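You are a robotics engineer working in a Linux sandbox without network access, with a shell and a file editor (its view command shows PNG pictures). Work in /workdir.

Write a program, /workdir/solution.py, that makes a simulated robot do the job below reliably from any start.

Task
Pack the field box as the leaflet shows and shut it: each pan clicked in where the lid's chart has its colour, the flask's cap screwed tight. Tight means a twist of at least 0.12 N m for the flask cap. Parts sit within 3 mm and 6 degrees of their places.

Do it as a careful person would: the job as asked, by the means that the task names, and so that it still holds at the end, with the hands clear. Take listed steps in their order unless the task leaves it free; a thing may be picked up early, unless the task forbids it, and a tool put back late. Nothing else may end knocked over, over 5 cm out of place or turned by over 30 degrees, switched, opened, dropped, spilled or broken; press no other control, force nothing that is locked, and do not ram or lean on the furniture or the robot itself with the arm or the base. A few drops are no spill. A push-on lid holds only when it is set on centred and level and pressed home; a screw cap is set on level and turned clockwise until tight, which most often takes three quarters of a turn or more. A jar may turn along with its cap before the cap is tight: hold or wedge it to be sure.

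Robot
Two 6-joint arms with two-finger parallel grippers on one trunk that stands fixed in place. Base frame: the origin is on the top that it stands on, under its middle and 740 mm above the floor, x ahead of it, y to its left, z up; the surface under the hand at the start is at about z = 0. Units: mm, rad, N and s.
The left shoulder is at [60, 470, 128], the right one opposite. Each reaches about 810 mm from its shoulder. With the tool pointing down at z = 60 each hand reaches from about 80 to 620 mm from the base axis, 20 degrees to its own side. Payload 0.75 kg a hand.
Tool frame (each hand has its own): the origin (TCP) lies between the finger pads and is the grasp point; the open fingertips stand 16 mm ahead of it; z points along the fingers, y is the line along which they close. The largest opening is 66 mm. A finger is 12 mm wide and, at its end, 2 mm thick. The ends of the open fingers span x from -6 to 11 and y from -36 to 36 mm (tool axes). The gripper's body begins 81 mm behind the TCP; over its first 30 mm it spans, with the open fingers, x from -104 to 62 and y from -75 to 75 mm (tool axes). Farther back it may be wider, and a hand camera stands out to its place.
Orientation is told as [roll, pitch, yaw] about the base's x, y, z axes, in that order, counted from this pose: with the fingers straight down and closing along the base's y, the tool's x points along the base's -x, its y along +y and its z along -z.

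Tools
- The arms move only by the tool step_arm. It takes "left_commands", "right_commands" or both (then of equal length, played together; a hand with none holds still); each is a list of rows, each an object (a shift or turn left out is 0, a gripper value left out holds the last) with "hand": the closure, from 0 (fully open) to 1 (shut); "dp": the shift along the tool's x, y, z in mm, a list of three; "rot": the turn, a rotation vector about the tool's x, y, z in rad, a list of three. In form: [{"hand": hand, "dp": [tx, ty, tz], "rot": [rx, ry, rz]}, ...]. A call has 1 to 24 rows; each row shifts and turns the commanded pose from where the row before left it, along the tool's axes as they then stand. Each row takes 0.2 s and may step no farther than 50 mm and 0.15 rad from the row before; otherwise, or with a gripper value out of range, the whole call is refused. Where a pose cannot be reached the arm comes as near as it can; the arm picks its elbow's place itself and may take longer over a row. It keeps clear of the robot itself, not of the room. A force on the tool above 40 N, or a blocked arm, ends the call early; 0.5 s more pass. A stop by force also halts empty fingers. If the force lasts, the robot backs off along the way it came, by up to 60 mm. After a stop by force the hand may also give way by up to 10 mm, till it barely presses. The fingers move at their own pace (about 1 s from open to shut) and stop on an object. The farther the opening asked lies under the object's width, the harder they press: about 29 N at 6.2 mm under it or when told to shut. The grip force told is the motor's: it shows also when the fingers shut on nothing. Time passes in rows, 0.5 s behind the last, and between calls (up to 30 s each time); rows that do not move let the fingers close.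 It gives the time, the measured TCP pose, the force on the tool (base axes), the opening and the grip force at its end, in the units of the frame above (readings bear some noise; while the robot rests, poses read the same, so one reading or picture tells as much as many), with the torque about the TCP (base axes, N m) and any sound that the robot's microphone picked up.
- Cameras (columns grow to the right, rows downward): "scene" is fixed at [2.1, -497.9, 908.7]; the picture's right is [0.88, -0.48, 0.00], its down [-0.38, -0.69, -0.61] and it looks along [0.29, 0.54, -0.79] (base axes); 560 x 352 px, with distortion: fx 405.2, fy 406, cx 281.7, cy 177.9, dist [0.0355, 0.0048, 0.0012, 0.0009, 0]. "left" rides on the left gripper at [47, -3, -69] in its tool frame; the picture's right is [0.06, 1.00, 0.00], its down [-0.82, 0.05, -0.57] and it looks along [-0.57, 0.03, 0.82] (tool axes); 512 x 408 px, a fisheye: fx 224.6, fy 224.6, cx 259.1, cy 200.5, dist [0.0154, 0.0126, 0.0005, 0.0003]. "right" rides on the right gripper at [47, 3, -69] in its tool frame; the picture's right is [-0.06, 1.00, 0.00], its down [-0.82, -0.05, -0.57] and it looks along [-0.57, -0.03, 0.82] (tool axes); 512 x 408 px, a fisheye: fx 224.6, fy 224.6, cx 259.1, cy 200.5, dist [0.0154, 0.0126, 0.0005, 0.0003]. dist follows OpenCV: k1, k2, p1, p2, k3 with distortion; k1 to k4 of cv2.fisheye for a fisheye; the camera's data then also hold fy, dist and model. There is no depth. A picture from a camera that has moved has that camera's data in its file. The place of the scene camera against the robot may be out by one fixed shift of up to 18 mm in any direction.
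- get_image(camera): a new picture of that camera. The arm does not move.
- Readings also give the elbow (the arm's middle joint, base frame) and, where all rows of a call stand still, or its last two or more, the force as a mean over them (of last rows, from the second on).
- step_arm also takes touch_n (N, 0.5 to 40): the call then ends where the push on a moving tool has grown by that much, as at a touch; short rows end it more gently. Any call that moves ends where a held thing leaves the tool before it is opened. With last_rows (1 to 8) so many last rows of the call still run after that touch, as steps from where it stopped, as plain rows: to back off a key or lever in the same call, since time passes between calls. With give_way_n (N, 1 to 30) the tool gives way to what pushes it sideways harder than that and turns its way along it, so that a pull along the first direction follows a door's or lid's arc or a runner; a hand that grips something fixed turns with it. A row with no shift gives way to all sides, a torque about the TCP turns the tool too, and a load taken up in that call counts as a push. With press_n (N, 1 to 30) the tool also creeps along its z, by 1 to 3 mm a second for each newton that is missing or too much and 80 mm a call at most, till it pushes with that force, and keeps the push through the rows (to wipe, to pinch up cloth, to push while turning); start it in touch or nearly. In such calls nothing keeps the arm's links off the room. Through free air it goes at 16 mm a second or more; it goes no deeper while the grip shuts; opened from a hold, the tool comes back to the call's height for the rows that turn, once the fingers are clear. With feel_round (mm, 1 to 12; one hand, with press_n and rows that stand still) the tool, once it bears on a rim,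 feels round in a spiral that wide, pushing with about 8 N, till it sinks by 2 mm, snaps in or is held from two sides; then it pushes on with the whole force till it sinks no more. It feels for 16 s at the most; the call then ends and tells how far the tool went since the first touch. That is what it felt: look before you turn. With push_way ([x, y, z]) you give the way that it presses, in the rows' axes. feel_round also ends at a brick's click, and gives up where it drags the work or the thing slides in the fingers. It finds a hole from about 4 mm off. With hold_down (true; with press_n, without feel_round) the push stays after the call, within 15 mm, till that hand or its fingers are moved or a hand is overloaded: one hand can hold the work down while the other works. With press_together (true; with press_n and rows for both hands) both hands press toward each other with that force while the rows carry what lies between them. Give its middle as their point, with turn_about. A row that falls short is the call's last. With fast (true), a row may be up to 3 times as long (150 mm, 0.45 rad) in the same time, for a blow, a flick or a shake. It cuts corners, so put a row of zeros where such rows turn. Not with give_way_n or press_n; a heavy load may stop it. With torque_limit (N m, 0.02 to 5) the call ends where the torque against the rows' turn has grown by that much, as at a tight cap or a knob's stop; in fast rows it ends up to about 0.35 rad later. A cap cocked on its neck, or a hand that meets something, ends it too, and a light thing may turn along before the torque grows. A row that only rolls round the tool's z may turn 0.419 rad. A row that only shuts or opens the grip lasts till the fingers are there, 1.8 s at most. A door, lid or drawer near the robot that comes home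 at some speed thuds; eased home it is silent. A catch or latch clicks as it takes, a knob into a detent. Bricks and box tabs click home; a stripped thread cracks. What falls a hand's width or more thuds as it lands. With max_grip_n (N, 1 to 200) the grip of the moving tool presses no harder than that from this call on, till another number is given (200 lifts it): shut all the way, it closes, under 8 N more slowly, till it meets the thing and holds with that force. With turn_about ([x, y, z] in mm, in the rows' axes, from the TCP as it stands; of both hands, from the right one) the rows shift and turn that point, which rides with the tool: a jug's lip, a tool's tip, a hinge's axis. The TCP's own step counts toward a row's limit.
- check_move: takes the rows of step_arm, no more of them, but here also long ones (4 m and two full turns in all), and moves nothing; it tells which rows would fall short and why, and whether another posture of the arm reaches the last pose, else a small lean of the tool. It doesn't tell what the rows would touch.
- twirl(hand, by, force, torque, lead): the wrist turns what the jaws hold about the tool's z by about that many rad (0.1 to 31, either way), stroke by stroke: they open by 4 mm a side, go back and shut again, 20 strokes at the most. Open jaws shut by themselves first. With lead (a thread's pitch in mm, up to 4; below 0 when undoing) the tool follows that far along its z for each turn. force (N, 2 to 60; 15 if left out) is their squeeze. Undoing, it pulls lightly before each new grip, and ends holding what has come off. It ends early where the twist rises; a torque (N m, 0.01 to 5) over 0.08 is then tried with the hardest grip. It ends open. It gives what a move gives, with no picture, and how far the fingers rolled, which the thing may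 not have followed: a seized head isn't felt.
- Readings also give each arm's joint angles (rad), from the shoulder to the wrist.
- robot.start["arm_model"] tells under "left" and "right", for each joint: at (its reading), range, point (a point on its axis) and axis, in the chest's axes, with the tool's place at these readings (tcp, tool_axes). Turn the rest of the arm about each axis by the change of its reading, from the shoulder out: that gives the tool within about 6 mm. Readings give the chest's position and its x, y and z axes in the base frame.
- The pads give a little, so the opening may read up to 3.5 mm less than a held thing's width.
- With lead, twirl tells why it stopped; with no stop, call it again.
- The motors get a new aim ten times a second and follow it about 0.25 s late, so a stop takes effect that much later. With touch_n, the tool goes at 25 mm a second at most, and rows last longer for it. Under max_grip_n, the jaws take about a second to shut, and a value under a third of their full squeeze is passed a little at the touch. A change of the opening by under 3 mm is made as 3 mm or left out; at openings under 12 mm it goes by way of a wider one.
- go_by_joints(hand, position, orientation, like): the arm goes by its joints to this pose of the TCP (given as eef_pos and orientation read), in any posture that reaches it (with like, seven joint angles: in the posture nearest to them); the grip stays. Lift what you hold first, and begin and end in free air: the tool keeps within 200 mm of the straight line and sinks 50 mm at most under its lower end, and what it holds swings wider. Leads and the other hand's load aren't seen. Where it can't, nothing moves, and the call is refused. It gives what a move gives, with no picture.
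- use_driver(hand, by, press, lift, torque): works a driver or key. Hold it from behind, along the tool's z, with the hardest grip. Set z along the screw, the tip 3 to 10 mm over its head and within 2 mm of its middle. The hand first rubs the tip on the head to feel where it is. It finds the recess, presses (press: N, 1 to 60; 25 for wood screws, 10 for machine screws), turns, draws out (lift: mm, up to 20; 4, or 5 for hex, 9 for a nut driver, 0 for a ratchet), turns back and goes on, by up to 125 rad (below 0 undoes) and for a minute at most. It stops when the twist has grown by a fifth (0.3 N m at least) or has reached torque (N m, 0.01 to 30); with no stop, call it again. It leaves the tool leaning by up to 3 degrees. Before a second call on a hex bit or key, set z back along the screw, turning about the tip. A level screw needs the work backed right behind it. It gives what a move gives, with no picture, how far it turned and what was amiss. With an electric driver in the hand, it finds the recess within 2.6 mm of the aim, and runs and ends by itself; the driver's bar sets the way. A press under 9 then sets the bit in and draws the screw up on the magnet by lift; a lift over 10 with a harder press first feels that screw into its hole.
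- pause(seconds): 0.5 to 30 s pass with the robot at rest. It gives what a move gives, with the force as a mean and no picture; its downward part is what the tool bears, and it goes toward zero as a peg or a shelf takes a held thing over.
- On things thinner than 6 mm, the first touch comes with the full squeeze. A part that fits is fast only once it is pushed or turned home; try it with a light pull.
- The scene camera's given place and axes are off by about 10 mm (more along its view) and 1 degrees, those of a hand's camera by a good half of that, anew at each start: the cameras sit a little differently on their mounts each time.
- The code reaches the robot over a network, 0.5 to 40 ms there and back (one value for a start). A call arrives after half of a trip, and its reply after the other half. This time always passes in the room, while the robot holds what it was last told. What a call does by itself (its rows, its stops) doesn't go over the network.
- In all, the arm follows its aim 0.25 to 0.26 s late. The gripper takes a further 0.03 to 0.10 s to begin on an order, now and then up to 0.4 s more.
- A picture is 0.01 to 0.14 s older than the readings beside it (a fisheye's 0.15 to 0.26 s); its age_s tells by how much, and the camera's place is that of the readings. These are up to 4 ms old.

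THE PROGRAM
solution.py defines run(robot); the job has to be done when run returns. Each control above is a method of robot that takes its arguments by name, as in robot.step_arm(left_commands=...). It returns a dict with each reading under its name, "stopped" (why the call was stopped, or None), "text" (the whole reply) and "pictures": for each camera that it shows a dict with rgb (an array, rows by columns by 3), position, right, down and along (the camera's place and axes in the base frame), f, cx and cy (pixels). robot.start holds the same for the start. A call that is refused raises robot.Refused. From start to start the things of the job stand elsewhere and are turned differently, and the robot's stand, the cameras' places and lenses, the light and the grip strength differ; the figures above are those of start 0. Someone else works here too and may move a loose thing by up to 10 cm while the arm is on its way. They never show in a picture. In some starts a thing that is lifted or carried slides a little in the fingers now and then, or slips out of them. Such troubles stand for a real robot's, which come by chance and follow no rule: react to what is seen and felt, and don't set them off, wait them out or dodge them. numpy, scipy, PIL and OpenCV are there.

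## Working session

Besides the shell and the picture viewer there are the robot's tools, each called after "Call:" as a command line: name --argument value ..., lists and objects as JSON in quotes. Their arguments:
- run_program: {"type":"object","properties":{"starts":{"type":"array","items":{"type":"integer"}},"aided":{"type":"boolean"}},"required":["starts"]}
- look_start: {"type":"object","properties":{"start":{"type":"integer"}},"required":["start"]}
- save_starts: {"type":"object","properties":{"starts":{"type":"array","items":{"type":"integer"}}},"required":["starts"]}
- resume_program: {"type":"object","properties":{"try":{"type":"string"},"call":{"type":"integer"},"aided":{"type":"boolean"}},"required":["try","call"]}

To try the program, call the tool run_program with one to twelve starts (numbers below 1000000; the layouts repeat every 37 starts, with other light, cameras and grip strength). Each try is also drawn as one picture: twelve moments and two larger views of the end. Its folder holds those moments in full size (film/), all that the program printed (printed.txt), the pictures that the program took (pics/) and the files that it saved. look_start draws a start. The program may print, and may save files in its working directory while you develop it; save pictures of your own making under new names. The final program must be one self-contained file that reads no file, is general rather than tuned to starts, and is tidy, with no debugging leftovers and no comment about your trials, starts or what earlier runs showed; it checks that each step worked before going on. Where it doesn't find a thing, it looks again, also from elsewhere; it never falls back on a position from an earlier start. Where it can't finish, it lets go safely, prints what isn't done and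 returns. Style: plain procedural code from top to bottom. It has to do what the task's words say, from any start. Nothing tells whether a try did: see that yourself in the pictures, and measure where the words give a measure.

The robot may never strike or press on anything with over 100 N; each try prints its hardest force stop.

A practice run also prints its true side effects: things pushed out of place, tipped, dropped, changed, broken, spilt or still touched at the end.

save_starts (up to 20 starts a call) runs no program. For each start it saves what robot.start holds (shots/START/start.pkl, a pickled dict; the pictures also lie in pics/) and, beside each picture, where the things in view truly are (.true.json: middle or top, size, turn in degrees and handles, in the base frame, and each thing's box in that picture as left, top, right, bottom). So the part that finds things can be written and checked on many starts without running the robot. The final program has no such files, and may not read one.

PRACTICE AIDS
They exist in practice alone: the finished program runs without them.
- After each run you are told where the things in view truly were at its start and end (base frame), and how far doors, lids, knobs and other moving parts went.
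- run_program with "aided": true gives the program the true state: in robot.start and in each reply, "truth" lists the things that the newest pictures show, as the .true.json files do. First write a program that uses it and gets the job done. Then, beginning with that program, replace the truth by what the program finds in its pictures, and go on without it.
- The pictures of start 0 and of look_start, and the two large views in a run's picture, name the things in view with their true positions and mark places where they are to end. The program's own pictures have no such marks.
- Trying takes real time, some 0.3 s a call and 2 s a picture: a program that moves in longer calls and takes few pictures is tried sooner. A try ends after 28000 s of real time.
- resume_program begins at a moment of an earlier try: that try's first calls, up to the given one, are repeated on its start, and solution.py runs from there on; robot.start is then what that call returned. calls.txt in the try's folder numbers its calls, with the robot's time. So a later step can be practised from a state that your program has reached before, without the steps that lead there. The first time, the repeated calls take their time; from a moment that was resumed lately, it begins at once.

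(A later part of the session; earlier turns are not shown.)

```bash
cd /workdir; cat src/a_math.py src/a_parts.py devlog.py
```

```text
"""Pack the field box as its leaflet shows and shut it.

Lengths are in mm and angles in rad. A pose is a 4x4 matrix. The box's frame has
its origin on the table under the box's middle, x to the right as seen from the
front and y toward the hinge. A part's frame has its origin under the part's
middle and x along its length.
"""
import contextlib
import functools
import itertools
import operator

import cv2
import numpy as np
from scipy.ndimage import gaussian_filter1d, map_coordinates
from scipy.optimize import linear_sum_assignment
from scipy.spatial.transform import Rotation

inv = np.linalg.inv
norm = np.linalg.norm
first = operator.itemgetter(0)
PI = np.pi
HANDS = ("left", "right")

# Everything that the program learns while it runs.
W = {}


class Trouble(Exception):
    """A step did not work."""


# ---------------------------------------------------------------- geometry

def rot_x(a):
    c, s = np.cos(a), np.sin(a)
    return np.array([[1, 0, 0], [0, c, -s], [0, s, c]])


def rot_y(a):
    c, s = np.cos(a), np.sin(a)
    return np.array([[c, 0, s], [0, 1, 0], [-s, 0, c]])


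def rot_z(a):
    c, s = np.cos(a), np.sin(a)
    return np.array([[c, -s, 0], [s, c, 0], [0, 0, 1]])


def pose(R=None, t=(0, 0, 0)):
    T = np.eye(4)
    if R is not None:
        T[:3, :3] = R
    T[:3, 3] = t
    return T


def flat(x, y, yaw, z=0.0):
    return pose(rot_z(yaw), (x, y, z))


def turn_of(R):
    return Rotation.from_matrix(R).as_rotvec()


def turned(v):
    return cv2.Rodrigues(np.asarray(v, float))[0]


def from_vector(x):
    return pose(turned(x[3:6]), x[:3])


def to_vector(T):
    return np.r_[T[:3, 3], turn_of(T[:3, :3])]


def apply(T, points):
    return np.asarray(points, float) @ T[:3, :3].T + T[:3, 3]


def shifted(T, d):
    return pose(T[:3, :3], T[:3, 3] + d)


def raised(T, dz):
    return shifted(T, np.array([0, 0, dz]))


def yaw_of(T):
    return np.arctan2(T[1, 0], T[0, 0])


def tilt_of(T):
    return np.arccos(np.clip(abs(T[2, 2]), 0, 1))


def wrap(a, period=2 * PI):
    return (a + period / 2) % period - period / 2


def unit(v):
    return v / (norm(v, axis=-1, keepdims=True) + 1e-12)


def solve(residuals, x, prior, scale, rounds=4):
    """Robust Gauss-Newton fit. `prior` holds the spreads of x about zero.

    Returns x and its information matrix without the prior.
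    """
    x = np.array(x, float)
    prior = np.asarray(prior, float)
    for _ in range(rounds):
        r = residuals(x)
        J = np.stack([(residuals(x + d) - r) / d.sum() for d in np.diag(prior * 1e-4)], 1)
        weight = 1 / (scale ** 2 + r ** 2)
        info = J.T @ (J * weight[:, None])
        x -= np.linalg.solve(info + np.diag(prior ** -2), J.T @ (r * weight) + x / prior ** 2)
    return x, info


# -------------------------------------------------------------- kinematics

SHOULDER = {"left": np.array([60, 470, 127.9]), "right": np.array([60, -470, 127.9])}
DOWN = np.diag([-1.0, 1, -1])
UPPER_ARM, CRANK = np.hypot(59.55, 300), np.arctan2(59.55, 300)
FOREARM, WRIST_TO_TCP, TCP_TO_TIP = 300.0, 199.7, 16.0
TIP = pose(t=(0, 0, TCP_TO_TIP))
JOINT_LOW = np.array([-2.9, -1.7, 0.36, -2.6, 0.25, -2.9])
JOINT_HIGH = np.array([2.9, 1.18, 3.0, 2.6, 2.1, 2.9])


def arm_points(shoulder, q):
    """The elbow, the wrist and the pose of the fingertips' middle."""
    R = rot_z(q[0]) @ rot_y(q[1])
    elbow = shoulder + R @ [59.55, 0, 300]
    R = R @ rot_y(q[2])
    wrist = elbow + R[:, 2] * FOREARM
    R = R @ rot_z(q[3]) @ rot_y(q[4]) @ rot_z(q[5])
    return elbow, wrist, pose(R, wrist + R[:, 2] * (WRIST_TO_TCP + TCP_TO_TIP))


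def forward(shoulder, q):
    return arm_points(shoulder, q)[2]


def backward(shoulder, T):
    """The joint angles, elbow up, that put the fingertips at T."""
    w = T[:3, 3] - (WRIST_TO_TCP + TCP_TO_TIP) * T[:3, 2] - shoulder
    swing = np.arctan2(w[1], w[0])
    cosine = (w @ w - UPPER_ARM ** 2 - FOREARM ** 2) / (2 * UPPER_ARM * FOREARM)
    bend = np.arccos(np.clip(cosine, -1, 1))
    lean = np.arctan2(np.hypot(w[0], w[1]), w[2]) - np.arctan2(
        FOREARM * np.sin(bend), UPPER_ARM + FOREARM * np.cos(bend))
    M = (rot_z(swing) @ rot_y(lean + bend)).T @ T[:3, :3]
    return np.array([swing, lean - CRANK, bend + CRANK, np.arctan2(M[1, 2], M[0, 2]),
                     np.arccos(np.clip(M[2, 2], -1, 1)), np.arctan2(M[2, 1], -M[2, 0])])


def read_pose(hand, reply):
    R = Rotation.from_euler("xyz", reply[hand + "_orientation"]).as_matrix() @ DOWN
    return pose(R, reply[hand + "_eef_pos"]) @ TIP


def read_joints(hand, reply):
    return backward(SHOULDER[hand], read_pose(hand, reply))


# W["state"] holds what the pictures have taught: for each arm its true joint angles
# minus their readings and the shift of its shoulder, then the box's x, y and yaw.
ARM_SPREAD = [0.025, 0.02, 0.025, 0.05, 0.04, 0.05, 6, 6, 2]


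def offsets(hand, state=None):
    return (W["state"] if state is None else state)[9 * HANDS.index(hand):][:6]


def shoulder_of(hand, state=None):
    return SHOULDER[hand] + (W["state"] if state is None else state)[9 * HANDS.index(hand) + 6:][:3]


def box_pose(state=None):
    return flat(*(W["state"] if state is None else state)[18:])


def pose_at(hand, q):
    return forward(shoulder_of(hand), q)


def joints_for(hand, T):
    return backward(shoulder_of(hand), T)


def joints(hand):
    return read_joints(hand, W["reply"]) + offsets(hand)


def tips(hand):
    return pose_at(hand, joints(hand))


# ----------------------------------------------------------------- cameras

def project(lens, points):
    """Pixels of points given in a fisheye camera's frame."""
    k = lens["dist"]
    x, y, z = points[..., 0], points[..., 1], points[..., 2]
    r = np.hypot(x, y) + 1e-9
    a = np.arctan2(r, z)
    s = a * a
    gain = a * (1 + s * (k[0] + s * (k[1] + s * (k[2] + s * k[3])))) / r
    return np.stack([lens["cx"] + lens["f"] * gain * x, lens["cy"] + lens["fy"] * gain * y], -1)


def sample(image, pixels):
    """Bilinear samples of a float image at an array of pixels."""
    at = [pixels[..., 1], pixels[..., 0]]
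    if image.ndim == 2:
        return map_coordinates(image, at, order=1, mode="nearest")
    return np.stack([sample(image[..., c], pixels) for c in range(image.shape[2])], -1)


def along(a, b, count):
    """Marks spread over a line. A mark is a point and the line's direction there."""
    a, b = np.array(a, float), np.array(b, float)
    points = a + (b - a) * ((np.arange(count) + 0.5) / count)[:, None]
    return np.c_[points, np.tile(unit(b - a), (count, 1))]


def outline(x0, x1, y0, y1, z, spacing, corner=2.0):
    """Marks on a level rectangle, anticlockwise."""
    marks = []
    corners = np.array([[x0, y0, z], [x1, y0, z], [x1, y1, z], [x0, y1, z]], float)
    for a, b in zip(corners, np.roll(corners, -1, 0)):
        inset = corner * unit(b - a)
        marks.append(along(a + inset, b - inset, max(2, int(norm(b - a) / spacing))))
    return np.vstack(marks)


def ring(x, y, z, radius, count):
    """Marks on a level circle, anticlockwise."""
    a = np.arange(count) * 2 * PI / count
    return np.c_[x + radius * np.cos(a), y + radius * np.sin(a), 0 * a + z, -np.sin(a), np.cos(a), 0 * a]


def silhouette(points, eye, spacing=3.0):
    """Marks on the outline that a convex body shows to the eye, anticlockwise."""
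    axis = unit(points.mean(0) - eye)
    right = unit(np.cross(axis, np.eye(3)[abs(axis).argmin()]))
    seen = (points - eye) @ np.c_[right, np.cross(axis, right), axis]
    hull = points[cv2.convexHull((seen[:, :2] / seen[:, 2:]).astype(np.float32),
                                 clockwise=True, returnPoints=False)[:, 0]]
    sides = np.roll(hull, -1, 0) - hull
    ends = np.cumsum(norm(sides, axis=1))
    way = np.arange(spacing / 2, ends[-1], spacing)
    k = np.searchsorted(ends, way)
    return np.c_[hull[k] + sides[k] - unit(sides[k]) * (ends[k] - way)[:, None], unit(sides[k])]


def moved(T, marks):
    return np.c_[apply(T, marks[:, :3]), marks[:, 3:] @ T[:3, :3].T]


def line_pixels(lens, marks):
    """Pixels of marks given in the camera's frame, and the normals to their right."""
    pixels = project(lens, marks[:, :3])
    d = unit(project(lens, marks[:, :3] + 0.3 * marks[:, 3:]) - pixels)
    return pixels, np.c_[-d[:, 1], d[:, 0]]


def line_errors(lens, marks, found):
    pixels, normals = line_pixels(lens, marks)
    return ((found - pixels) * normals).sum(1)


def trace(lens, image, marks, reach, ridge=False):
    """Looks up to `reach` mm to either side of each mark for a bright ridge or a rising edge.

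    Returns the pixels found and their contrast.
    """
    pixels, normals = line_pixels(lens, marks)
    scale = lens["f"] / norm(marks[:, :3], axis=1, keepdims=True)
    across, lengthwise = normals * scale, normals[:, ::-1] * [1, -1] * scale
    steps = np.arange(-reach - 4, reach + 4.01, 0.2)
    line = pixels[:, None] + steps[None, :, None] * across[:, None]
    profile = np.mean([sample(image, line + s * lengthwise[:, None]) for s in (-2, -1, 0, 1, 2)], 0)
    sigma = 5 * max(1.1 if ridge else 0.4, 1 / np.median(scale))
    if ridge:
        response = -gaussian_filter1d(profile - profile.mean(1, keepdims=True), sigma, order=2) * sigma ** 2
    else:
        response = gaussian_filter1d(profile, sigma, order=1) * sigma
    before, middle, after = response[:, :-2], response[:, 1:-1], response[:, 2:]
    peak = (middle >= before) & (middle > after) & (abs(steps[1:-1]) <= reach)
    k = np.where(peak, middle, -np.inf).argmax(1)
    a, b, c = (r[np.arange(len(k)), k] for r in (before, middle, after))
    offset = steps[k + 1] + 0.1 * np.clip((a - c) / (a - 2 * b + c - 1e-9), -1, 1)
    return pixels + offset[:, None] * across, np.where(peak.any(1), b, 0)


# -------------------------------------------------------------- the things

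def grid(x0, x1, y0, y1, z0=0, z1=0, spacing=1.0):
    """Points that fill a block."""
    axes = [np.linspace(a, b, int(np.ceil((b - a) / spacing)) + 1) for a, b in ((x0, x1), (y0, y1), (z0, z1))]
    return np.stack(np.meshgrid(*axes), -1).reshape(-1, 3)


def rounded_block(length, width, height, radius):
    ball = unit(grid(-1, 1, -1, 1, -1, 1, 0.7)) * radius
    corners = np.array(list(itertools.product((-1, 1), repeat=3))) * (np.array([length, width, height]) / 2 - radius)
    return (corners[:, None] + ball).reshape(-1, 3) + [0, 0, height / 2]


def rod(sections, z):
    """A round body along x, from (x, radius) sections."""
    return np.vstack([ring(0, 0, x, radius, 24)[:, [2, 0, 1]] + [0, 0, z] for x, radius in sections])


def blob(length, width, x=0.0, gap=2.0):
    """A pattern: points inside a rectangle, and points round it."""
    around = grid(-length / 2 - gap - 5, length / 2 + gap + 5, -width / 2 - gap - 5, width / 2 + gap + 5)
    around = around[(abs(around[:, :2]) > [length / 2 + gap, width / 2 + gap]).any(1)]
    return grid(1 - length / 2, length / 2 - 1, 1 - width / 2, width / 2 - 1) + [x, 0, 0], around + [x, 0, 0]


def lines(marks):
    """A pattern of thin lines."""
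    return np.vstack([marks[:, :3] + k * marks[:, 3:] for k in range(-4, 5)]), np.zeros((0, 3))


def rib_marks():
    """The middle lines of the ribs round the box's sockets."""
    marks = []
    edges = np.array([-112.8, -86.7, -59.7, -32.7, -5.7, 20.4])
    for near, far in ((22.6, 57.7), (-27.7, 7.4)):
        marks += [along((x, near + 3, 7), (x, far - 3, 7), 4) for x in edges]
        marks += [along((a + 3, y, 7), (b - 3, y, 7), 3) for a, b in zip(edges, edges[1:]) for y in (near, far)]
    for socket in ((42.9, 69.2, -13.4, 65.6, 8.5), (84.1, 124.4, -28.5, 3.9, 8.5),
                   (62.9, 107.1, -65.3, -43.3, 8.3), (81.1, 127.9, 18.9, 65.7, 11)):
        marks.append(outline(*socket, 8, 3))
    return np.vstack(marks)


RIBS = rib_marks()
WALL_FEET = outline(-130.3, 130.3, -70, 70, 5, 10, 4) * [1, 1, 1, -1, -1, -1]
WELLS = np.vstack([outline(-67.2, 67.2, -25.2, 25.2, 11, 6, 3)]
                  + [along((x, -22, 11), (x, 22, 11), 8) for x in (-22.7, 22.7)])
FLOOR, TRAY_FLOOR, LID_OPEN = 5.0, 4.0, np.radians(108)
TRAY_HALF = np.array([134, 124])
PAN_SOCKETS = [flat(-100.2 + 27 * i, y, PI / 2, FLOOR) for y in (40.15, -10.15) for i in range(5)]
CHART = np.array([[-89 + 44.5 * i, y, 28] for y in (-100, -48) for i in range(5)])
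LID_DEPTH, REST_HEIGHT = 31.0, 8.5
# The cap's height on the flask when it is set on and when it is tight, and its thread.
CAP_ON, CAP_DOWN, PITCH = 22.5, 18.0, 3.0

# A colour is a hue in degrees with the ranges of its saturation and of its brightness against white.
BLACK = (None, (0, 0.17), (0, 0.52))
PAINTS = {"lemon": (55, (0.3, 1), (0.7, 9)), "tangerine": (20, (0.45, 1), (0.88, 9)),
          "vermilion": (0, (0.46, 1), (0.6, 9)), "opera": (-30, (0.25, 1), (0.6, 9)),
          "mauve": (-89, (0.28, 1), (0.3, 9)), "azure": (-132, (0.35, 1), (0.4, 9)),
          "lagoon": (-177, (0.42, 1), (0.4, 9)), "leaf green": (116, (0.33, 1), (0.3, 9)),
          "earth brown": (19, (0.25, 1), (0.25, 0.88)), "black": BLACK}
TRAY_RIM = (-135, (0.15, 1), (0.15, 1.1))

# size: length, width, height.  turns: in how many ways round it is the same.
# colour, pattern, level: what it is searched by, and at what height.
# body: a convex body of that colour.  edges, ridges: lines on it.  These are fitted.
# grips: (axis along which the fingers close, place along x, opening, cost).
# hold: the height of the fingertips above its bottom.  squeeze: the grip force.
# seat: its place in the box.  entry: how far above its seat it meets the box.
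PARTS = {name + " pan": dict(
    size=(32, 22, 13), turns=2, colour=colour, pattern=blob(29, 19), level=13,
    body=grid(-14.65, 14.65, -9.63, 9.63, 13, 13, 99), grips=[(0, 0, 32, 0), (1, 0, 22, 3)],
    hold=6.0, squeeze=200, seat=None, entry=3.0) for name, colour in PAINTS.items()}
PANS = list(PARTS)
PARTS.update({
    "flask": dict(
        size=(42, 42, 27), turns=4, colour=(-152, (0.25, 0.6), (0.2, 9)), pattern=blob(42, 42, gap=5), level=13,
        body=rounded_block(41.5, 41.5, 18, 2), edges=ring(0, 0, 27, 12.5, 24), grips=[(0, 0, 42, 0), (1, 0, 42, 0)],
        hold=8.0, squeeze=200, seat=flat(104.5, 42.3, 0, FLOOR), entry=6.5),
    "cap": dict(
        size=(36, 36, 11), turns=12, colour=BLACK, pattern=blob(30, 30, gap=6), level=8,
        body=np.vstack([ring(0, 0, z, 17.85, 48)[:, :3] for z in (0, 11)]), grips=[(0, 0, 36, 0)],
        hold=3.5, squeeze=200, seat=None, entry=5.0),
    "sponge": dict(
        size=(36, 28, 22), turns=2, colour=(45, (0.3, 1), (0.3, 9)), pattern=blob(36, 28, gap=6), level=13,
        body=rounded_block(35.3, 27.3, 22.5, 3), grips=[(0, 0, 36, 0), (1, 0, 28, 0)],
        hold=9.0, squeeze=8, seat=flat(104.25, -12.3, 0, FLOOR), entry=5.0),
    "tube": dict(
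        size=(72, 22, 16), turns=1, colour=(None, (0, 0.6), (0, 0.55)), level=11,
        pattern=(np.vstack([grid(26, 35, -4, 4), grid(5, 12, -6, 6)]),
                 np.vstack([grid(-26, 1, -7, 7), grid(15, 22, -5, 5), grid(24, 38, 9, 12), grid(24, 38, -12, -9)])),
        edges=np.vstack([along((23, 3, 15.8), (23, -3, 15.8), 4), along((14, -5, 15.3), (14, 5, 15.3), 5),
                         along((6.1, 6, 14), (6.1, -6, 14), 5), along((-28, -8, 4), (-28, 8, 4), 5),
                         along((24, -5.3, 9), (35, -5.3, 9), 4), along((35, 5.3, 9), (24, 5.3, 9), 4),
                         along((0, -8.7, 8), (-27, -10, 5), 8), along((-27, 10, 5), (0, 8.7, 8), 8)]),
        grips=[(1, -3, 18, 0), (1, 12, 17, 1), (1, 29, 11, 4)],
        hold=4.5, squeeze=12, seat=flat(56.05, 26.1, PI / 2, FLOOR), entry=5.0),
    "brush": dict(
        size=(135, 11, 11), turns=1, colour=(1, (0.35, 1), (0.2, 9)), pattern=blob(104, 10, -15.5), level=14,
        body=rod([(-67.5, 3), (-65, 4.9), (33, 5.45)], 5.5),
        edges=along((35, -2.5, 10.5), (35, 2.5, 10.5), 4),
        grips=[(1, 0, 11, 0), (1, -50, 11, 1), (1, 12, 11, 0.3)],
        hold=1.5, squeeze=200, seat=flat(-45.4, -52.4, 0, 10), entry=6.0),
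    "eraser": dict(
        size=(40, 18, 16), turns=2, colour=(4, (0.18, 0.45), (0.4, 9)), pattern=blob(40, 18, gap=5), level=10,
        body=rounded_block(40, 18, 16, 1.5), grips=[(0, 0, 40, 0), (1, 0, 18, 0)],
        hold=7.0, squeeze=15, seat=flat(85, -54.3, 0, FLOOR), entry=5.0),
    "insert": dict(
        size=(162, 52, 11), turns=2, colour=None, pattern=lines(WELLS), level=11,
        ridges=WELLS, grips=[(1, 0, 52, 0), (1, 22, 52, 0.5), (1, -22, 52, 0.5)],
        hold=3.0, squeeze=200, seat=flat(-46.2, 14.6, 0, FLOOR + 13), entry=14.0),
})


def solid(name, T, x0, x1, y0, y1, z0, z1):
    low, high = np.array([x0, y0, z0], float), np.array([x1, y1, z1], float)
    return name, T @ pose(t=(low + high) / 2), (high - low) / 2


def part_solids(name, T, grown=0.0):
    x, y, z = np.array(PARTS[name]["size"]) / [2, 2, 1] + grown
    if name == "flask":
        return [solid(name, T, -x, x, -y, y, 0, z - 9), solid(name, T, -14, 14, -14, 14, 0, z)]
    return [solid(name, T, -x, x, -y, y, 0, z)]


def lid_pose(angle):
    """The lid's frame: on the hinge, with y and z as the box has them when it is shut."""
    return box_pose() @ pose(rot_x(-angle), (0, 74.5, 13))


def lid_solids():
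    T = lid_pose(W["lid"])
    return [solid("lid", T, *block) for block in (
        (-133, 133, -147, 0, 28, 31), (-133, 133, -148, -144, 0, 31), (-133, 133, -4, -1, 0, 31),
        (-133, -130, -147, 0, 0, 31), (130, 133, -147, 0, 0, 31), (-20, 20, -155, -147, 2, 14))]


def place_of(name):
    """Where a part was last seen. Parts in the box are kept in the box's frame."""
    return box_pose() @ W["boxed"][name] if name in W["boxed"] else W["loose"].get(name)


def mark_missing(name, near):
    """Notes that a part is no longer where it was, and where to look for it first."""
    W["loose"].pop(name, None)
    W["boxed"].pop(name, None)
    W["hints"][name] = np.array(near[:2])


def same_way_round(name, T, like):
    """Of the poses in which a part looks the same, the one turned most like another."""
    turns = PARTS[name]["turns"]
    return min((T @ flat(0, 0, 2 * PI * k / turns) for k in range(turns)),
               key=lambda X: abs(wrap(yaw_of(X) - yaw_of(like))))


def levelled(T):
    return flat(*T[:2, 3], yaw_of(T), T[2, 3])


def furniture():
    """The table and what stands round the work."""
    here, (x, y) = np.eye(4), TRAY_HALF
    solids = [solid("table", here, -500, 900, -900, 900, -50, 0), solid("pole", here, -60, 60, -60, 60, 0, 900)]
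    for base in (flat(*shoulder_of(hand)[:2], k * PI / 4) for hand in HANDS for k in range(4)):
        solids += [solid("base", base, -102, 102, -42, 42, 0, 70), solid("base", base, -74, 74, -31, 31, 0, 190)]
    for T in W["trays"]:
        solids += [solid("tray", T, *block, 0, 12) for block in (
            (-x, x, -y, 7 - y), (-x, x, y - 7, y), (-x, 7 - x, -y, y), (x - 7, x, -y, y))]
    if W["trays"]:
        corners = apply(max(W["trays"], key=lambda T: T[1, 3]), grid(-x, x, -y, y, spacing=999))
        near, far = corners.min(0), corners.max(0)
        solids += [solid("leaflet", pose(rot_y(0.52), (far[0] + 16, near[1], 0)), 0, 300, -440, 115, -50, 320),
                   solid("wall", here, -500, 900, far[1] + 90, 900, 0, 900)]
    if W["rests"] is not None:
        solids += [solid("rests", W["rests"], k - 5, k + 5, -13, 13, -REST_HEIGHT, 5) for k in (-30, 30)]
    return solids


def support(point):
    """The height of the table, tray or box at a point."""
    if W["lid"] is not None and (abs(apply(inv(box_pose()), point)[:2]) < [130, 70]).all():
        return FLOOR
    return TRAY_FLOOR * any((abs(apply(inv(T), point)[:2]) < TRAY_HALF).all() for T in W["trays"])


import pickle, time
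LOG = open('log.txt', 'w')
np.set_printoptions(precision=2, suppress=True, linewidth=220)
def note(*a):
    print('%6.1f' % W['reply']['time'], *[('%.2f' % x if isinstance(x, float) else x) for x in a], file=LOG, flush=True)
def dump(name):
    pickle.dump({k: v for k, v in W.items() if k != 'robot'}, open(name + '.pkl', 'wb'))
_look = look
def look(hand):
    r = W["robot"].get_image(camera=hand); p = r["pictures"][hand]
    v = view_of(hand, p, W["reply"]); n = W['n'] = W.get('n', -1) + 1
    v['truth'] = W['truth'] = r.get('truth')
    keep = {k: x for k, x in W.items() if k not in ('robot', 'reply', 'views')}
    pickle.dump({'pic': p, 'r': {k: x for k, x in W['reply'].items() if k != 'pictures'}, 'truth': r.get('truth'), 'hand': hand, 'W': keep}, open('V_%d.pkl' % n, 'wb'))
    note('look', n, hand, tips(hand)[:3, 3])
    return v
def truth(name):
    for t in W.get('truth') or []:
        if name in t['name']:
            b = [x for x in W['truth'] if x['name'] == 'field box']
            c = apply(inv(flat(*b[0]['centre'][:2], np.radians(b[0]['yaw']))), t['centre']) if b else None
            return t['centre'], t['yaw'], t['tilt'], t['foot_top_z'], c
DEG = [1, 1, 1, 57.3, 57.3, 57.3]
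```

```bash
cd /workdir; cat src/b_vision.py
```

```text
# ------------------------------------------------------------------ seeing

FINGER_UP = np.array([0.199, 0.436, -1])
FINGER_DOWN = np.array([-0.353, 0.095, -1])


def finger_corners(opening):
    """For each finger the ends of its tip and the edges that rise from them."""
    for side in (1, -1):
        mirror = np.array([1, side, 1])
        yield (side, mirror * [9.1, opening / 2 + 1.7, 0], mirror * FINGER_UP,
               mirror * [-0.8, opening / 2, 0], mirror * FINGER_DOWN)


def finger_marks(opening):
    marks = []
    for side, outer, up, inner, down in finger_corners(opening):
        lines = np.vstack([along(outer + 30 * up, outer + 2 * up, 10),
                           along(inner + [7.5, 0, 0], inner + [1.5, 0, 0], 6),
                           along(inner + 2 * down, inner + 35 * down, 10)])
        marks.append(lines * [1, 1, 1, side, side, side])
    return np.vstack(marks)


def view_of(hand, picture, reply):
    rgb = np.asarray(picture["rgb"], np.float32)
    return {"hand": hand, "lens": {k: picture[k] for k in ("f", "fy", "cx", "cy", "dist")},
            "rgb": rgb, "grey": np.log(rgb.mean(2) + 4), "opening": reply[hand + "_width"],
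            "joints": read_joints(hand, reply)}


def look(hand):
    return view_of(hand, W["robot"].get_image(camera=hand)["pictures"][hand], W["reply"])


def tips_in(view, state=None):
    hand = view["hand"]
    return forward(shoulder_of(hand, state), view["joints"] + offsets(hand, state))


def camera_in(view):
    return tips_in(view) @ W[view["hand"]]["mount"]


def find_mount(hand, views):
    """Finds where the camera sits on the hand from the outlines of the fingers."""
    picture = W["robot"].start["pictures"][hand]
    axes = Rotation.from_matrix(np.array([picture[k] for k in ("right", "down", "along")]).T).as_matrix()
    given = inv(read_pose(hand, W["robot"].start)) @ pose(axes, picture["position"])
    shifts = np.array(list(itertools.product(np.arange(-18, 18.1, 1.5), repeat=3)))
    score = 0
    for view in views:
        marks = finger_marks(view["opening"])
        normals = line_pixels(view["lens"], moved(inv(given), marks))[1]
        pixels = project(view["lens"], apply(inv(given), marks[:, :3] - shifts[:, None]))
        grey = cv2.GaussianBlur(view["grey"], (0, 0), 1.5)
        score += np.clip(sample(grey, pixels + 2 * normals) - sample(grey, pixels - 2 * normals), -0.2, 0.3).mean(1)

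    def mount(x):
        return shifted(given @ pose(turned(x[3:])), x[:3])

    def marks_at(x, view):
        return moved(inv(mount(x)), finger_marks(view["opening"]))

    x = np.r_[shifts[score.argmax()], 0, 0, 0]
    for reach in (2.5, 1.5, 1.0):
        seen = [trace(v["lens"], np.sqrt(v["rgb"].mean(2)), marks_at(x, v), reach) for v in views]
        x = solve(lambda y: np.concatenate([line_errors(v["lens"], marks_at(y, v), found)[contrast > 0.15]
                                            for v, (found, contrast) in zip(views, seen)]),
                  x, [5, 5, 6, 0.008, 0.008, 0.008], 0.4)[0]
    W[hand]["mount"] = mount(x)


def open_pixels(view):
    """A mask of the picture without the fingers and the dark border."""
    if "open" not in view:
        lens, camera = view["lens"], inv(W[view["hand"]]["mount"])
        mask = np.zeros(view["grey"].shape, np.uint8)
        cv2.circle(mask, (int(lens["cx"]), int(lens["cy"])), 246, 1, -1)
        rise = np.linspace(0, 1, 20)[:, None]
        for side, outer, up, inner, down in finger_corners(view["opening"]):
            rim = np.vstack([(outer + 75 * rise * up)[::-1], inner + 95 * rise * down])
            pixels = np.vstack([project(lens, apply(camera, rim)), [[lens["cx"] + side * 400, 500]]])
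            cv2.fillPoly(mask, [np.round(pixels).astype(np.int32)], 0)
        view["open"] = cv2.erode(mask, np.ones((7, 7), np.uint8), borderValue=0).astype(np.float32)
    return view["open"]


def hidden(eye, points, solids):
    """Which points lie behind one of the solids, seen from the eye."""
    behind = np.zeros(len(points), bool)
    for _, T, half in solids:
        start, ends = apply(inv(T), eye), apply(inv(T), points)
        a, b = (-half - start) / (ends - start + 1e-9), (half - start) / (ends - start + 1e-9)
        enters, leaves = np.minimum(a, b).max(1), np.maximum(a, b).min(1)
        behind |= (enters < leaves) & (enters < 1) & (leaves > 0)
    return behind


def in_sight(view, camera, points, solids=()):
    pixels = project(view["lens"], apply(inv(camera), points))
    return (sample(open_pixels(view), pixels) > 0.99) & ~hidden(camera[:3, 3], points, solids)


def balanced(view):
    """The picture without its colour cast."""
    if "balanced" not in view:
        pixels = cv2.blur(view["rgb"], (3, 3))[open_pixels(view) > 0] + 3
        pixels = pixels[pixels.max(1) < 252]
        pixels = pixels[pixels.min(1) >= np.percentile(pixels.min(1), 90)]
        view["balanced"] = (view["rgb"] + 3) / np.median(pixels / pixels.mean(1, keepdims=True), 0)
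    return view["balanced"]


def hue_axis(hue):
    return np.cos(np.radians(hue - np.array([0, 120, 240], np.float32))) / 1.5


def likeness(rgb, white, colour):
    """How well each pixel has a colour, from 0 to 1."""
    hue, saturations, values = colour
    top = rgb.max(-1) + 1e-3
    result = 1
    for measure, (low, high) in ((1 - rgb.min(-1) / top, saturations), (top / white, values)):
        result = result * np.clip(0.5 + np.minimum(measure - low if low else 1, high - measure) / 0.08, 0, 1)
    if hue is not None:
        off = np.arctan2(rgb @ hue_axis(hue + 90), rgb @ hue_axis(hue))
        result = result * np.clip(2 - abs(off) / 0.12, 0, 1)
    return result


def contrast_image(view, colour):
    """An image that is darker on things of this colour than round them."""
    rgb = balanced(view)
    weights = np.full(3, 1 / 3) if colour[0] is None else -hue_axis(colour[0])
    return rgb @ weights.astype(np.float32) / np.percentile(rgb[::4, ::4], 85)


# --------------------------------------------------------------- searching

MAP_STEP = 1.25


def map_of(view, centre, reach, level):
    """The picture laid onto a level plane round a point, as a map whose rows follow y."""
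    x, y = (c + np.arange(-reach, reach, MAP_STEP) for c in centre[:2])
    points = np.stack(np.broadcast_arrays(x[None], y[:, None], level), -1)
    camera = camera_in(view)
    pixels = project(view["lens"], apply(inv(camera), points)).astype(np.float32)
    rgb, seen = (cv2.remap(image, pixels, None, cv2.INTER_LINEAR) for image in (balanced(view), open_pixels(view)))
    seen = (seen > 0.99) & (norm(points[..., :2] - camera[:2, 3], axis=-1) < 1.5 * camera[2, 3])
    solids = [s for s in furniture() if s[0] in ("leaflet", "base")]
    if W["lid"] is not None:
        solids.append(solid("lid", lid_pose(W["lid"]), -136, 136, -151, 3, -3, LID_DEPTH + 3))
    coarse = points[::4, ::4]
    behind = hidden(camera[:3, 3], coarse.reshape(-1, 3), solids).reshape(coarse.shape[:2])
    seen &= ~behind.repeat(4, 0).repeat(4, 1)[:len(y), :len(x)]
    rgb = cv2.GaussianBlur(rgb, (0, 0), 0.7)
    white = cv2.blur(cv2.dilate(rgb.min(2) * seen, np.ones((45, 45))), (11, 11))
    white = np.maximum(white, 0.75 * np.percentile(balanced(view)[::4, ::4].min(2), 97))
    return {"x": x, "y": y, "rgb": rgb, "white": white, "seen": seen}


def ridges_in(plan):
    """Thin bright lines on a plain ground, from -1 to 1."""
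    grey, rgb = np.log(plan["rgb"].mean(2) + 1), cv2.GaussianBlur(plan["rgb"], (0, 0), 2)
    ridges = cv2.GaussianBlur(grey, (0, 0), 0.9) - cv2.GaussianBlur(grey, (0, 0), 3)
    return np.clip(ridges / 0.03, -1, 1) * (rgb.max(2) < 1.2 * rgb.min(2))


def search(plan, image, unseen, pattern, yaws):
    """For each yaw the best score of a pattern on a map with its x, y and yaw, the best first."""
    image = np.where(plan["seen"], image, unseen).astype(np.float32)
    half = int(norm(np.vstack(pattern)[:, :2], axis=1).max() / MAP_STEP) + 2
    matches = []
    for yaw in yaws:
        kernel = np.zeros((2 * half + 1,) * 2, np.float32)
        for points, sign in zip(pattern, (1, -1)):
            cells = np.round(points @ rot_z(yaw).T / MAP_STEP).astype(int) + half
            np.add.at(kernel, (cells[:, 1], cells[:, 0]), sign / max(len(points), 1))
        _, score, _, (i, j) = cv2.minMaxLoc(cv2.filter2D(image, -1, kernel, borderType=cv2.BORDER_REPLICATE))
        matches.append((score, plan["x"][i], plan["y"][j], yaw))
    return sorted(matches, reverse=True)


def search_tray(view):
    """The score and pose of the tray under the camera."""
    plan = map_of(view, camera_in(view)[:3, 3], 260, 12)
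    rim = cv2.GaussianBlur(likeness(plan["rgb"], plan["white"], TRAY_RIM), (0, 0), 1.5)
    pattern = [lines(outline(-x, x, -y, y, 0, 8, 15))[0] for x, y in (TRAY_HALF, TRAY_HALF - 8)]
    score, *place = search(plan, rim, 0, pattern, np.radians(np.arange(-90, 90, 2)))[0]
    return score, flat(*place)


def find_part(view, plan, name):
    """How well a part is seen on a map of a picture, from 0 to 1, and its pose."""
    part, best, tried = PARTS[name], (0, None), []
    period = 2 * PI / part["turns"]
    for x, y in W["wrong"].get(name, []):
        plan = dict(plan, seen=plan["seen"] & (np.hypot(plan["x"] - x, plan["y"][:, None] - y) > 20))
    if part["colour"] is None:
        image, unseen = ridges_in(plan), 0
    else:
        image, unseen = likeness(plan["rgb"], plan["white"], part["colour"]), 0.3
        if (image * plan["seen"]).sum() < 50:
            return best
    for score, x, y, yaw in search(plan, image, unseen, part["pattern"],
                                   np.arange(0, period, min(0.2, 6 / part["size"][0]))):
        if score < 0.5 or len(tried) == 5 or best[0] > 0.9:
            break
        if all(np.hypot(x - a, y - b) > 10 or abs(wrap(yaw - c, period)) > 0.45 for a, b, c in tried):
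            tried.append((x, y, yaw))
            T, share = fit_lying(view, name, flat(x, y, yaw, support([x, y, 0])))
            best = max(best, (0.7 * share + 0.3 * score, T), key=first)
    return best


# ----------------------------------------------------------------- fitting

def part_features(view, name, eye, scale=1):
    """Groups of (marks, image, is a ridge) that a part shows to an eye in its own frame."""
    part = PARTS[name]
    groups = [(part[kind], view["grey"], kind == "ridges") for kind in ("edges", "ridges") if kind in part]
    if "body" in part:
        groups.append((silhouette(part["body"] * scale, eye), contrast_image(view, part["colour"]), False))
    return groups


def fit(lens, groups, seen_from, y, reaches):
    """Fits a pose with six standard normal parameters to the lines in a picture.

    Returns the parameters, their information, and how many marks were met.
    """
    def errors(y):
        T = seen_from(y)
        return np.concatenate([line_errors(lens, moved(T, marks), found)[contrast > 0.02]
                               for (marks, _, _), (found, contrast) in zip(groups, traced)])

    for reach in reaches:
        traced = [trace(lens, image, moved(seen_from(y), marks), reach, ridge) for marks, image, ridge in groups]
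        y, info = solve(errors, y, np.ones(6), reach / 2.5)
    middle = apply(seen_from(y), np.vstack([g[0] for g in groups])[:, :3].mean(0))
    return y, info, (abs(errors(y)) < max(0.6, 0.75 * lens["f"] / norm(middle))).sum()


def best_shift(lens, groups, seen_from, reach):
    """The level shift of the marks, up to `reach`, with which they meet a picture's lines best."""
    shifts = grid(-reach, reach, -reach, reach, spacing=1.2)
    score = 0
    for marks, image, ridge in groups:
        marks = moved(seen_from, marks)
        across = line_pixels(lens, marks)[1] * lens["f"] / norm(marks[:, :3], axis=1, keepdims=True)
        pixels = project(lens, marks[:, :3] + (shifts @ seen_from[:3, :3].T)[:, None])
        image = cv2.GaussianBlur(image, (0, 0), 1.0)
        before, after = (sample(image, pixels + s * across) for s in ((-2.5, 2.5) if ridge else (-1, 1)))
        response = sample(image, pixels) - np.maximum(before, after) if ridge else after - before
        score += np.clip(response / 0.1, 0, 1).sum(1)
    return shifts[(score * (1 - 0.1 * (norm(shifts, axis=1) / reach) ** 2)).argmax()]


def in_view(view, T, groups, solids):
    """The groups, in a frame at T, without the marks that are hidden."""
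    groups = [(marks[in_sight(view, camera_in(view), apply(T, marks[:, :3]), solids)], image, ridge)
              for marks, image, ridge in groups]
    return [g for g in groups if len(g[0])]


def fit_part(view, name, T, spread, reaches=(5, 3, 1.5), held=False):
    """Fits a part near the pose T. Returns its pose and the share of its marks that were met.

    `spread` is how far it may be off, in its own axes or, if it is held, in the hand's.
    """
    camera, share, scale = camera_in(view), 0, 1
    middle = pose((inv(T) @ tips_in(view))[:3, :3] if held else None, (0, 0, PARTS[name]["size"][2] / 2))
    if held and name == "sponge":
        scale = np.where(abs(middle[:3, 1]) > 0.7, (view["opening"] - 1.5) / np.array(PARTS[name]["size"]), 1)
    start, y = T @ middle, np.zeros(6)

    def placed(y):
        return start @ from_vector(y * spread) @ inv(middle)

    for reaches in (reaches, reaches[1:]):
        groups = part_features(view, name, apply(inv(placed(y)), camera[:3, 3]), scale)
        total = sum(len(g[0]) for g in groups)
        groups = in_view(view, placed(y), groups, lid_solids() + covers(name))
        if not groups:
            return T, 0
        y, _, met = fit(view["lens"], groups, lambda y: inv(camera) @ placed(y), y, reaches)
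        share = met / max(sum(len(g[0]) for g in groups), 0.4 * total)
    return placed(y), share


def fit_lying(view, name, T):
    """Fits a part that lies near the pose T. One that has fallen may lie on top of something, or aslant."""
    if name == "brush" and (W["rests"] is None or norm((T - W["rests"])[:2, 3]) < 20):
        T = raised(T, REST_HEIGHT)
    found, share = fit_part(view, name, T, [5, 5, 2, 0.01, 0.01, 0.3])
    if name in W["fallen"]:
        other, more = fit_part(view, name, T, [6, 6, 10, 0.2, 0.2, 0.3])
        if more > share + 0.1 and other[2, 3] > T[2, 3] - 3:
            return other, more
    return levelled(found), share


def covers(name):
    """The packed parts that may hide a part, but for pans from each other."""
    return [s for other in W["boxed"] if other != name and not (other in PANS and name in PANS)
            for s in part_solids(other, place_of(other), 0.5 if other in PANS else 2.5)]


def box_features(view):
    """The ribs, walls and packed parts that should be in plain sight, in the box's frame."""
    box, held = box_pose(), W[view["hand"]]["held"]
    eye = apply(inv(box), camera_in(view)[:3, 3])
    solids = lid_solids() + (part_solids(held[0], tips_in(view) @ held[1], 3) if held else [])
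    facing = ((eye - WALL_FEET[:, :3]) * np.cross(WALL_FEET[:, 3:], [0, 0, 1])).sum(1) > 0.3 * eye[2]
    ribs, walls = (marks[norm(marks[:, :2] - eye[:2], axis=1) < 2 * eye[2]] for marks in (RIBS, WALL_FEET[facing]))
    groups = in_view(view, box, [(ribs, view["grey"], True), (walls, view["grey"], False)],
                     sum((part_solids(name, place_of(name), 2.5) for name in W["boxed"]), solids))
    for name, T in W["boxed"].items():
        if norm(T[:2, 3] - eye[:2]) < 2 * eye[2]:
            features = [(moved(T, marks[::2]), image, ridge)
                        for marks, image, ridge in part_features(view, name, apply(inv(T), eye))]
            groups += in_view(view, box, features, solids + covers(name))
    return groups


def fit_box(view, place=None):
    """Fits the box in a picture, where it was last seen or at a new x, y and yaw.

    Returns the share of its marks that were met, the pose of the fingertips in its frame, and
    W["state"] and W["spread"] as this fit would refine them.
    """
    state, spread, mount = W["state"], W["spread"].copy(), W[view["hand"]]["mount"]
    spread[18:, 18:] += np.diag([0.4, 0.4, 0.002] if place is None else [20, 20, 0.1]) ** 2
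    if place is not None:
        state = np.r_[state[:18], place]
    known, W["state"] = W["state"], state
    groups = box_features(view)
    W["state"] = known
    total = sum(len(g[0]) for g in groups)
    if total < 20:
        return 0, None, state, spread
    expected = inv(box_pose(state)) @ tips_in(view)
    slopes = np.stack([to_vector(inv(expected) @ inv(box_pose(state + d)) @ tips_in(view, state + d)) / 1e-5
                       for d in np.eye(len(state)) * 1e-5], 1)
    root = np.linalg.cholesky(slopes @ spread @ slopes.T + np.diag([1, 1, 0.7, 0.004, 0.004, 0.005]) ** 2)
    start = shifted(expected, -best_shift(view["lens"], groups, inv(expected @ mount), 12))
    y, info, met = fit(view["lens"], groups, lambda y: inv(expected @ from_vector(root @ y) @ mount),
                       inv(root) @ to_vector(inv(expected) @ start), (4, 3, 2, 1.4))
    note("  box", int(met), total, y, place)  #dev
    gain = spread @ slopes.T @ inv(root).T
    return (met / max(total, 30 if place is None else 70), expected @ from_vector(root @ y), state + gain @ y,
            spread - gain @ (np.eye(6) - inv(np.eye(6) + info / 2)) @ gain.T)


def box_guesses(view, centre, yaws):
    """Places at which a picture may show the box: by the pattern of its ribs, then by its packed parts."""
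    lid, W["lid"] = W["lid"], None
    floor, tops = map_of(view, centre, 290, 7), map_of(view, centre, 290, 18)
    W["lid"] = lid
    yield search(floor, ridges_in(floor), 0, lines(RIBS), yaws)[0][1:]
    for name in W["boxed"]:
        quality, T = find_part(view, tops, name)
        if quality > 0.7 and name != "cap":
            box = same_way_round(name, T, place_of(name)) @ inv(W["boxed"][name])
            yield np.r_[box[:2, 3], yaw_of(box)]


def find_box(view, centre=None, yaws=None):
    """Finds the box in a picture, and refines the arm's offsets and the box's place with it.

    Returns the box's pose as this arm sees it, or None.
    """
    best = (0,)
    if centre is None:
        best, centre, yaws = fit_box(view), W["state"][18:20], W["state"][20] + np.radians(np.arange(-40, 41, 2))
    if best[0] < 0.8:
        for place in box_guesses(view, centre, yaws):
            other = fit_box(view, place)
            best = other if other[0] > best[0] + 0.07 else best
            if best[0] >= 0.8:
                break
    if best[0] < 0.65:
        return None
    W["state"], W["spread"] = best[2:]
    return tips_in(view) @ inv(best[1])
```

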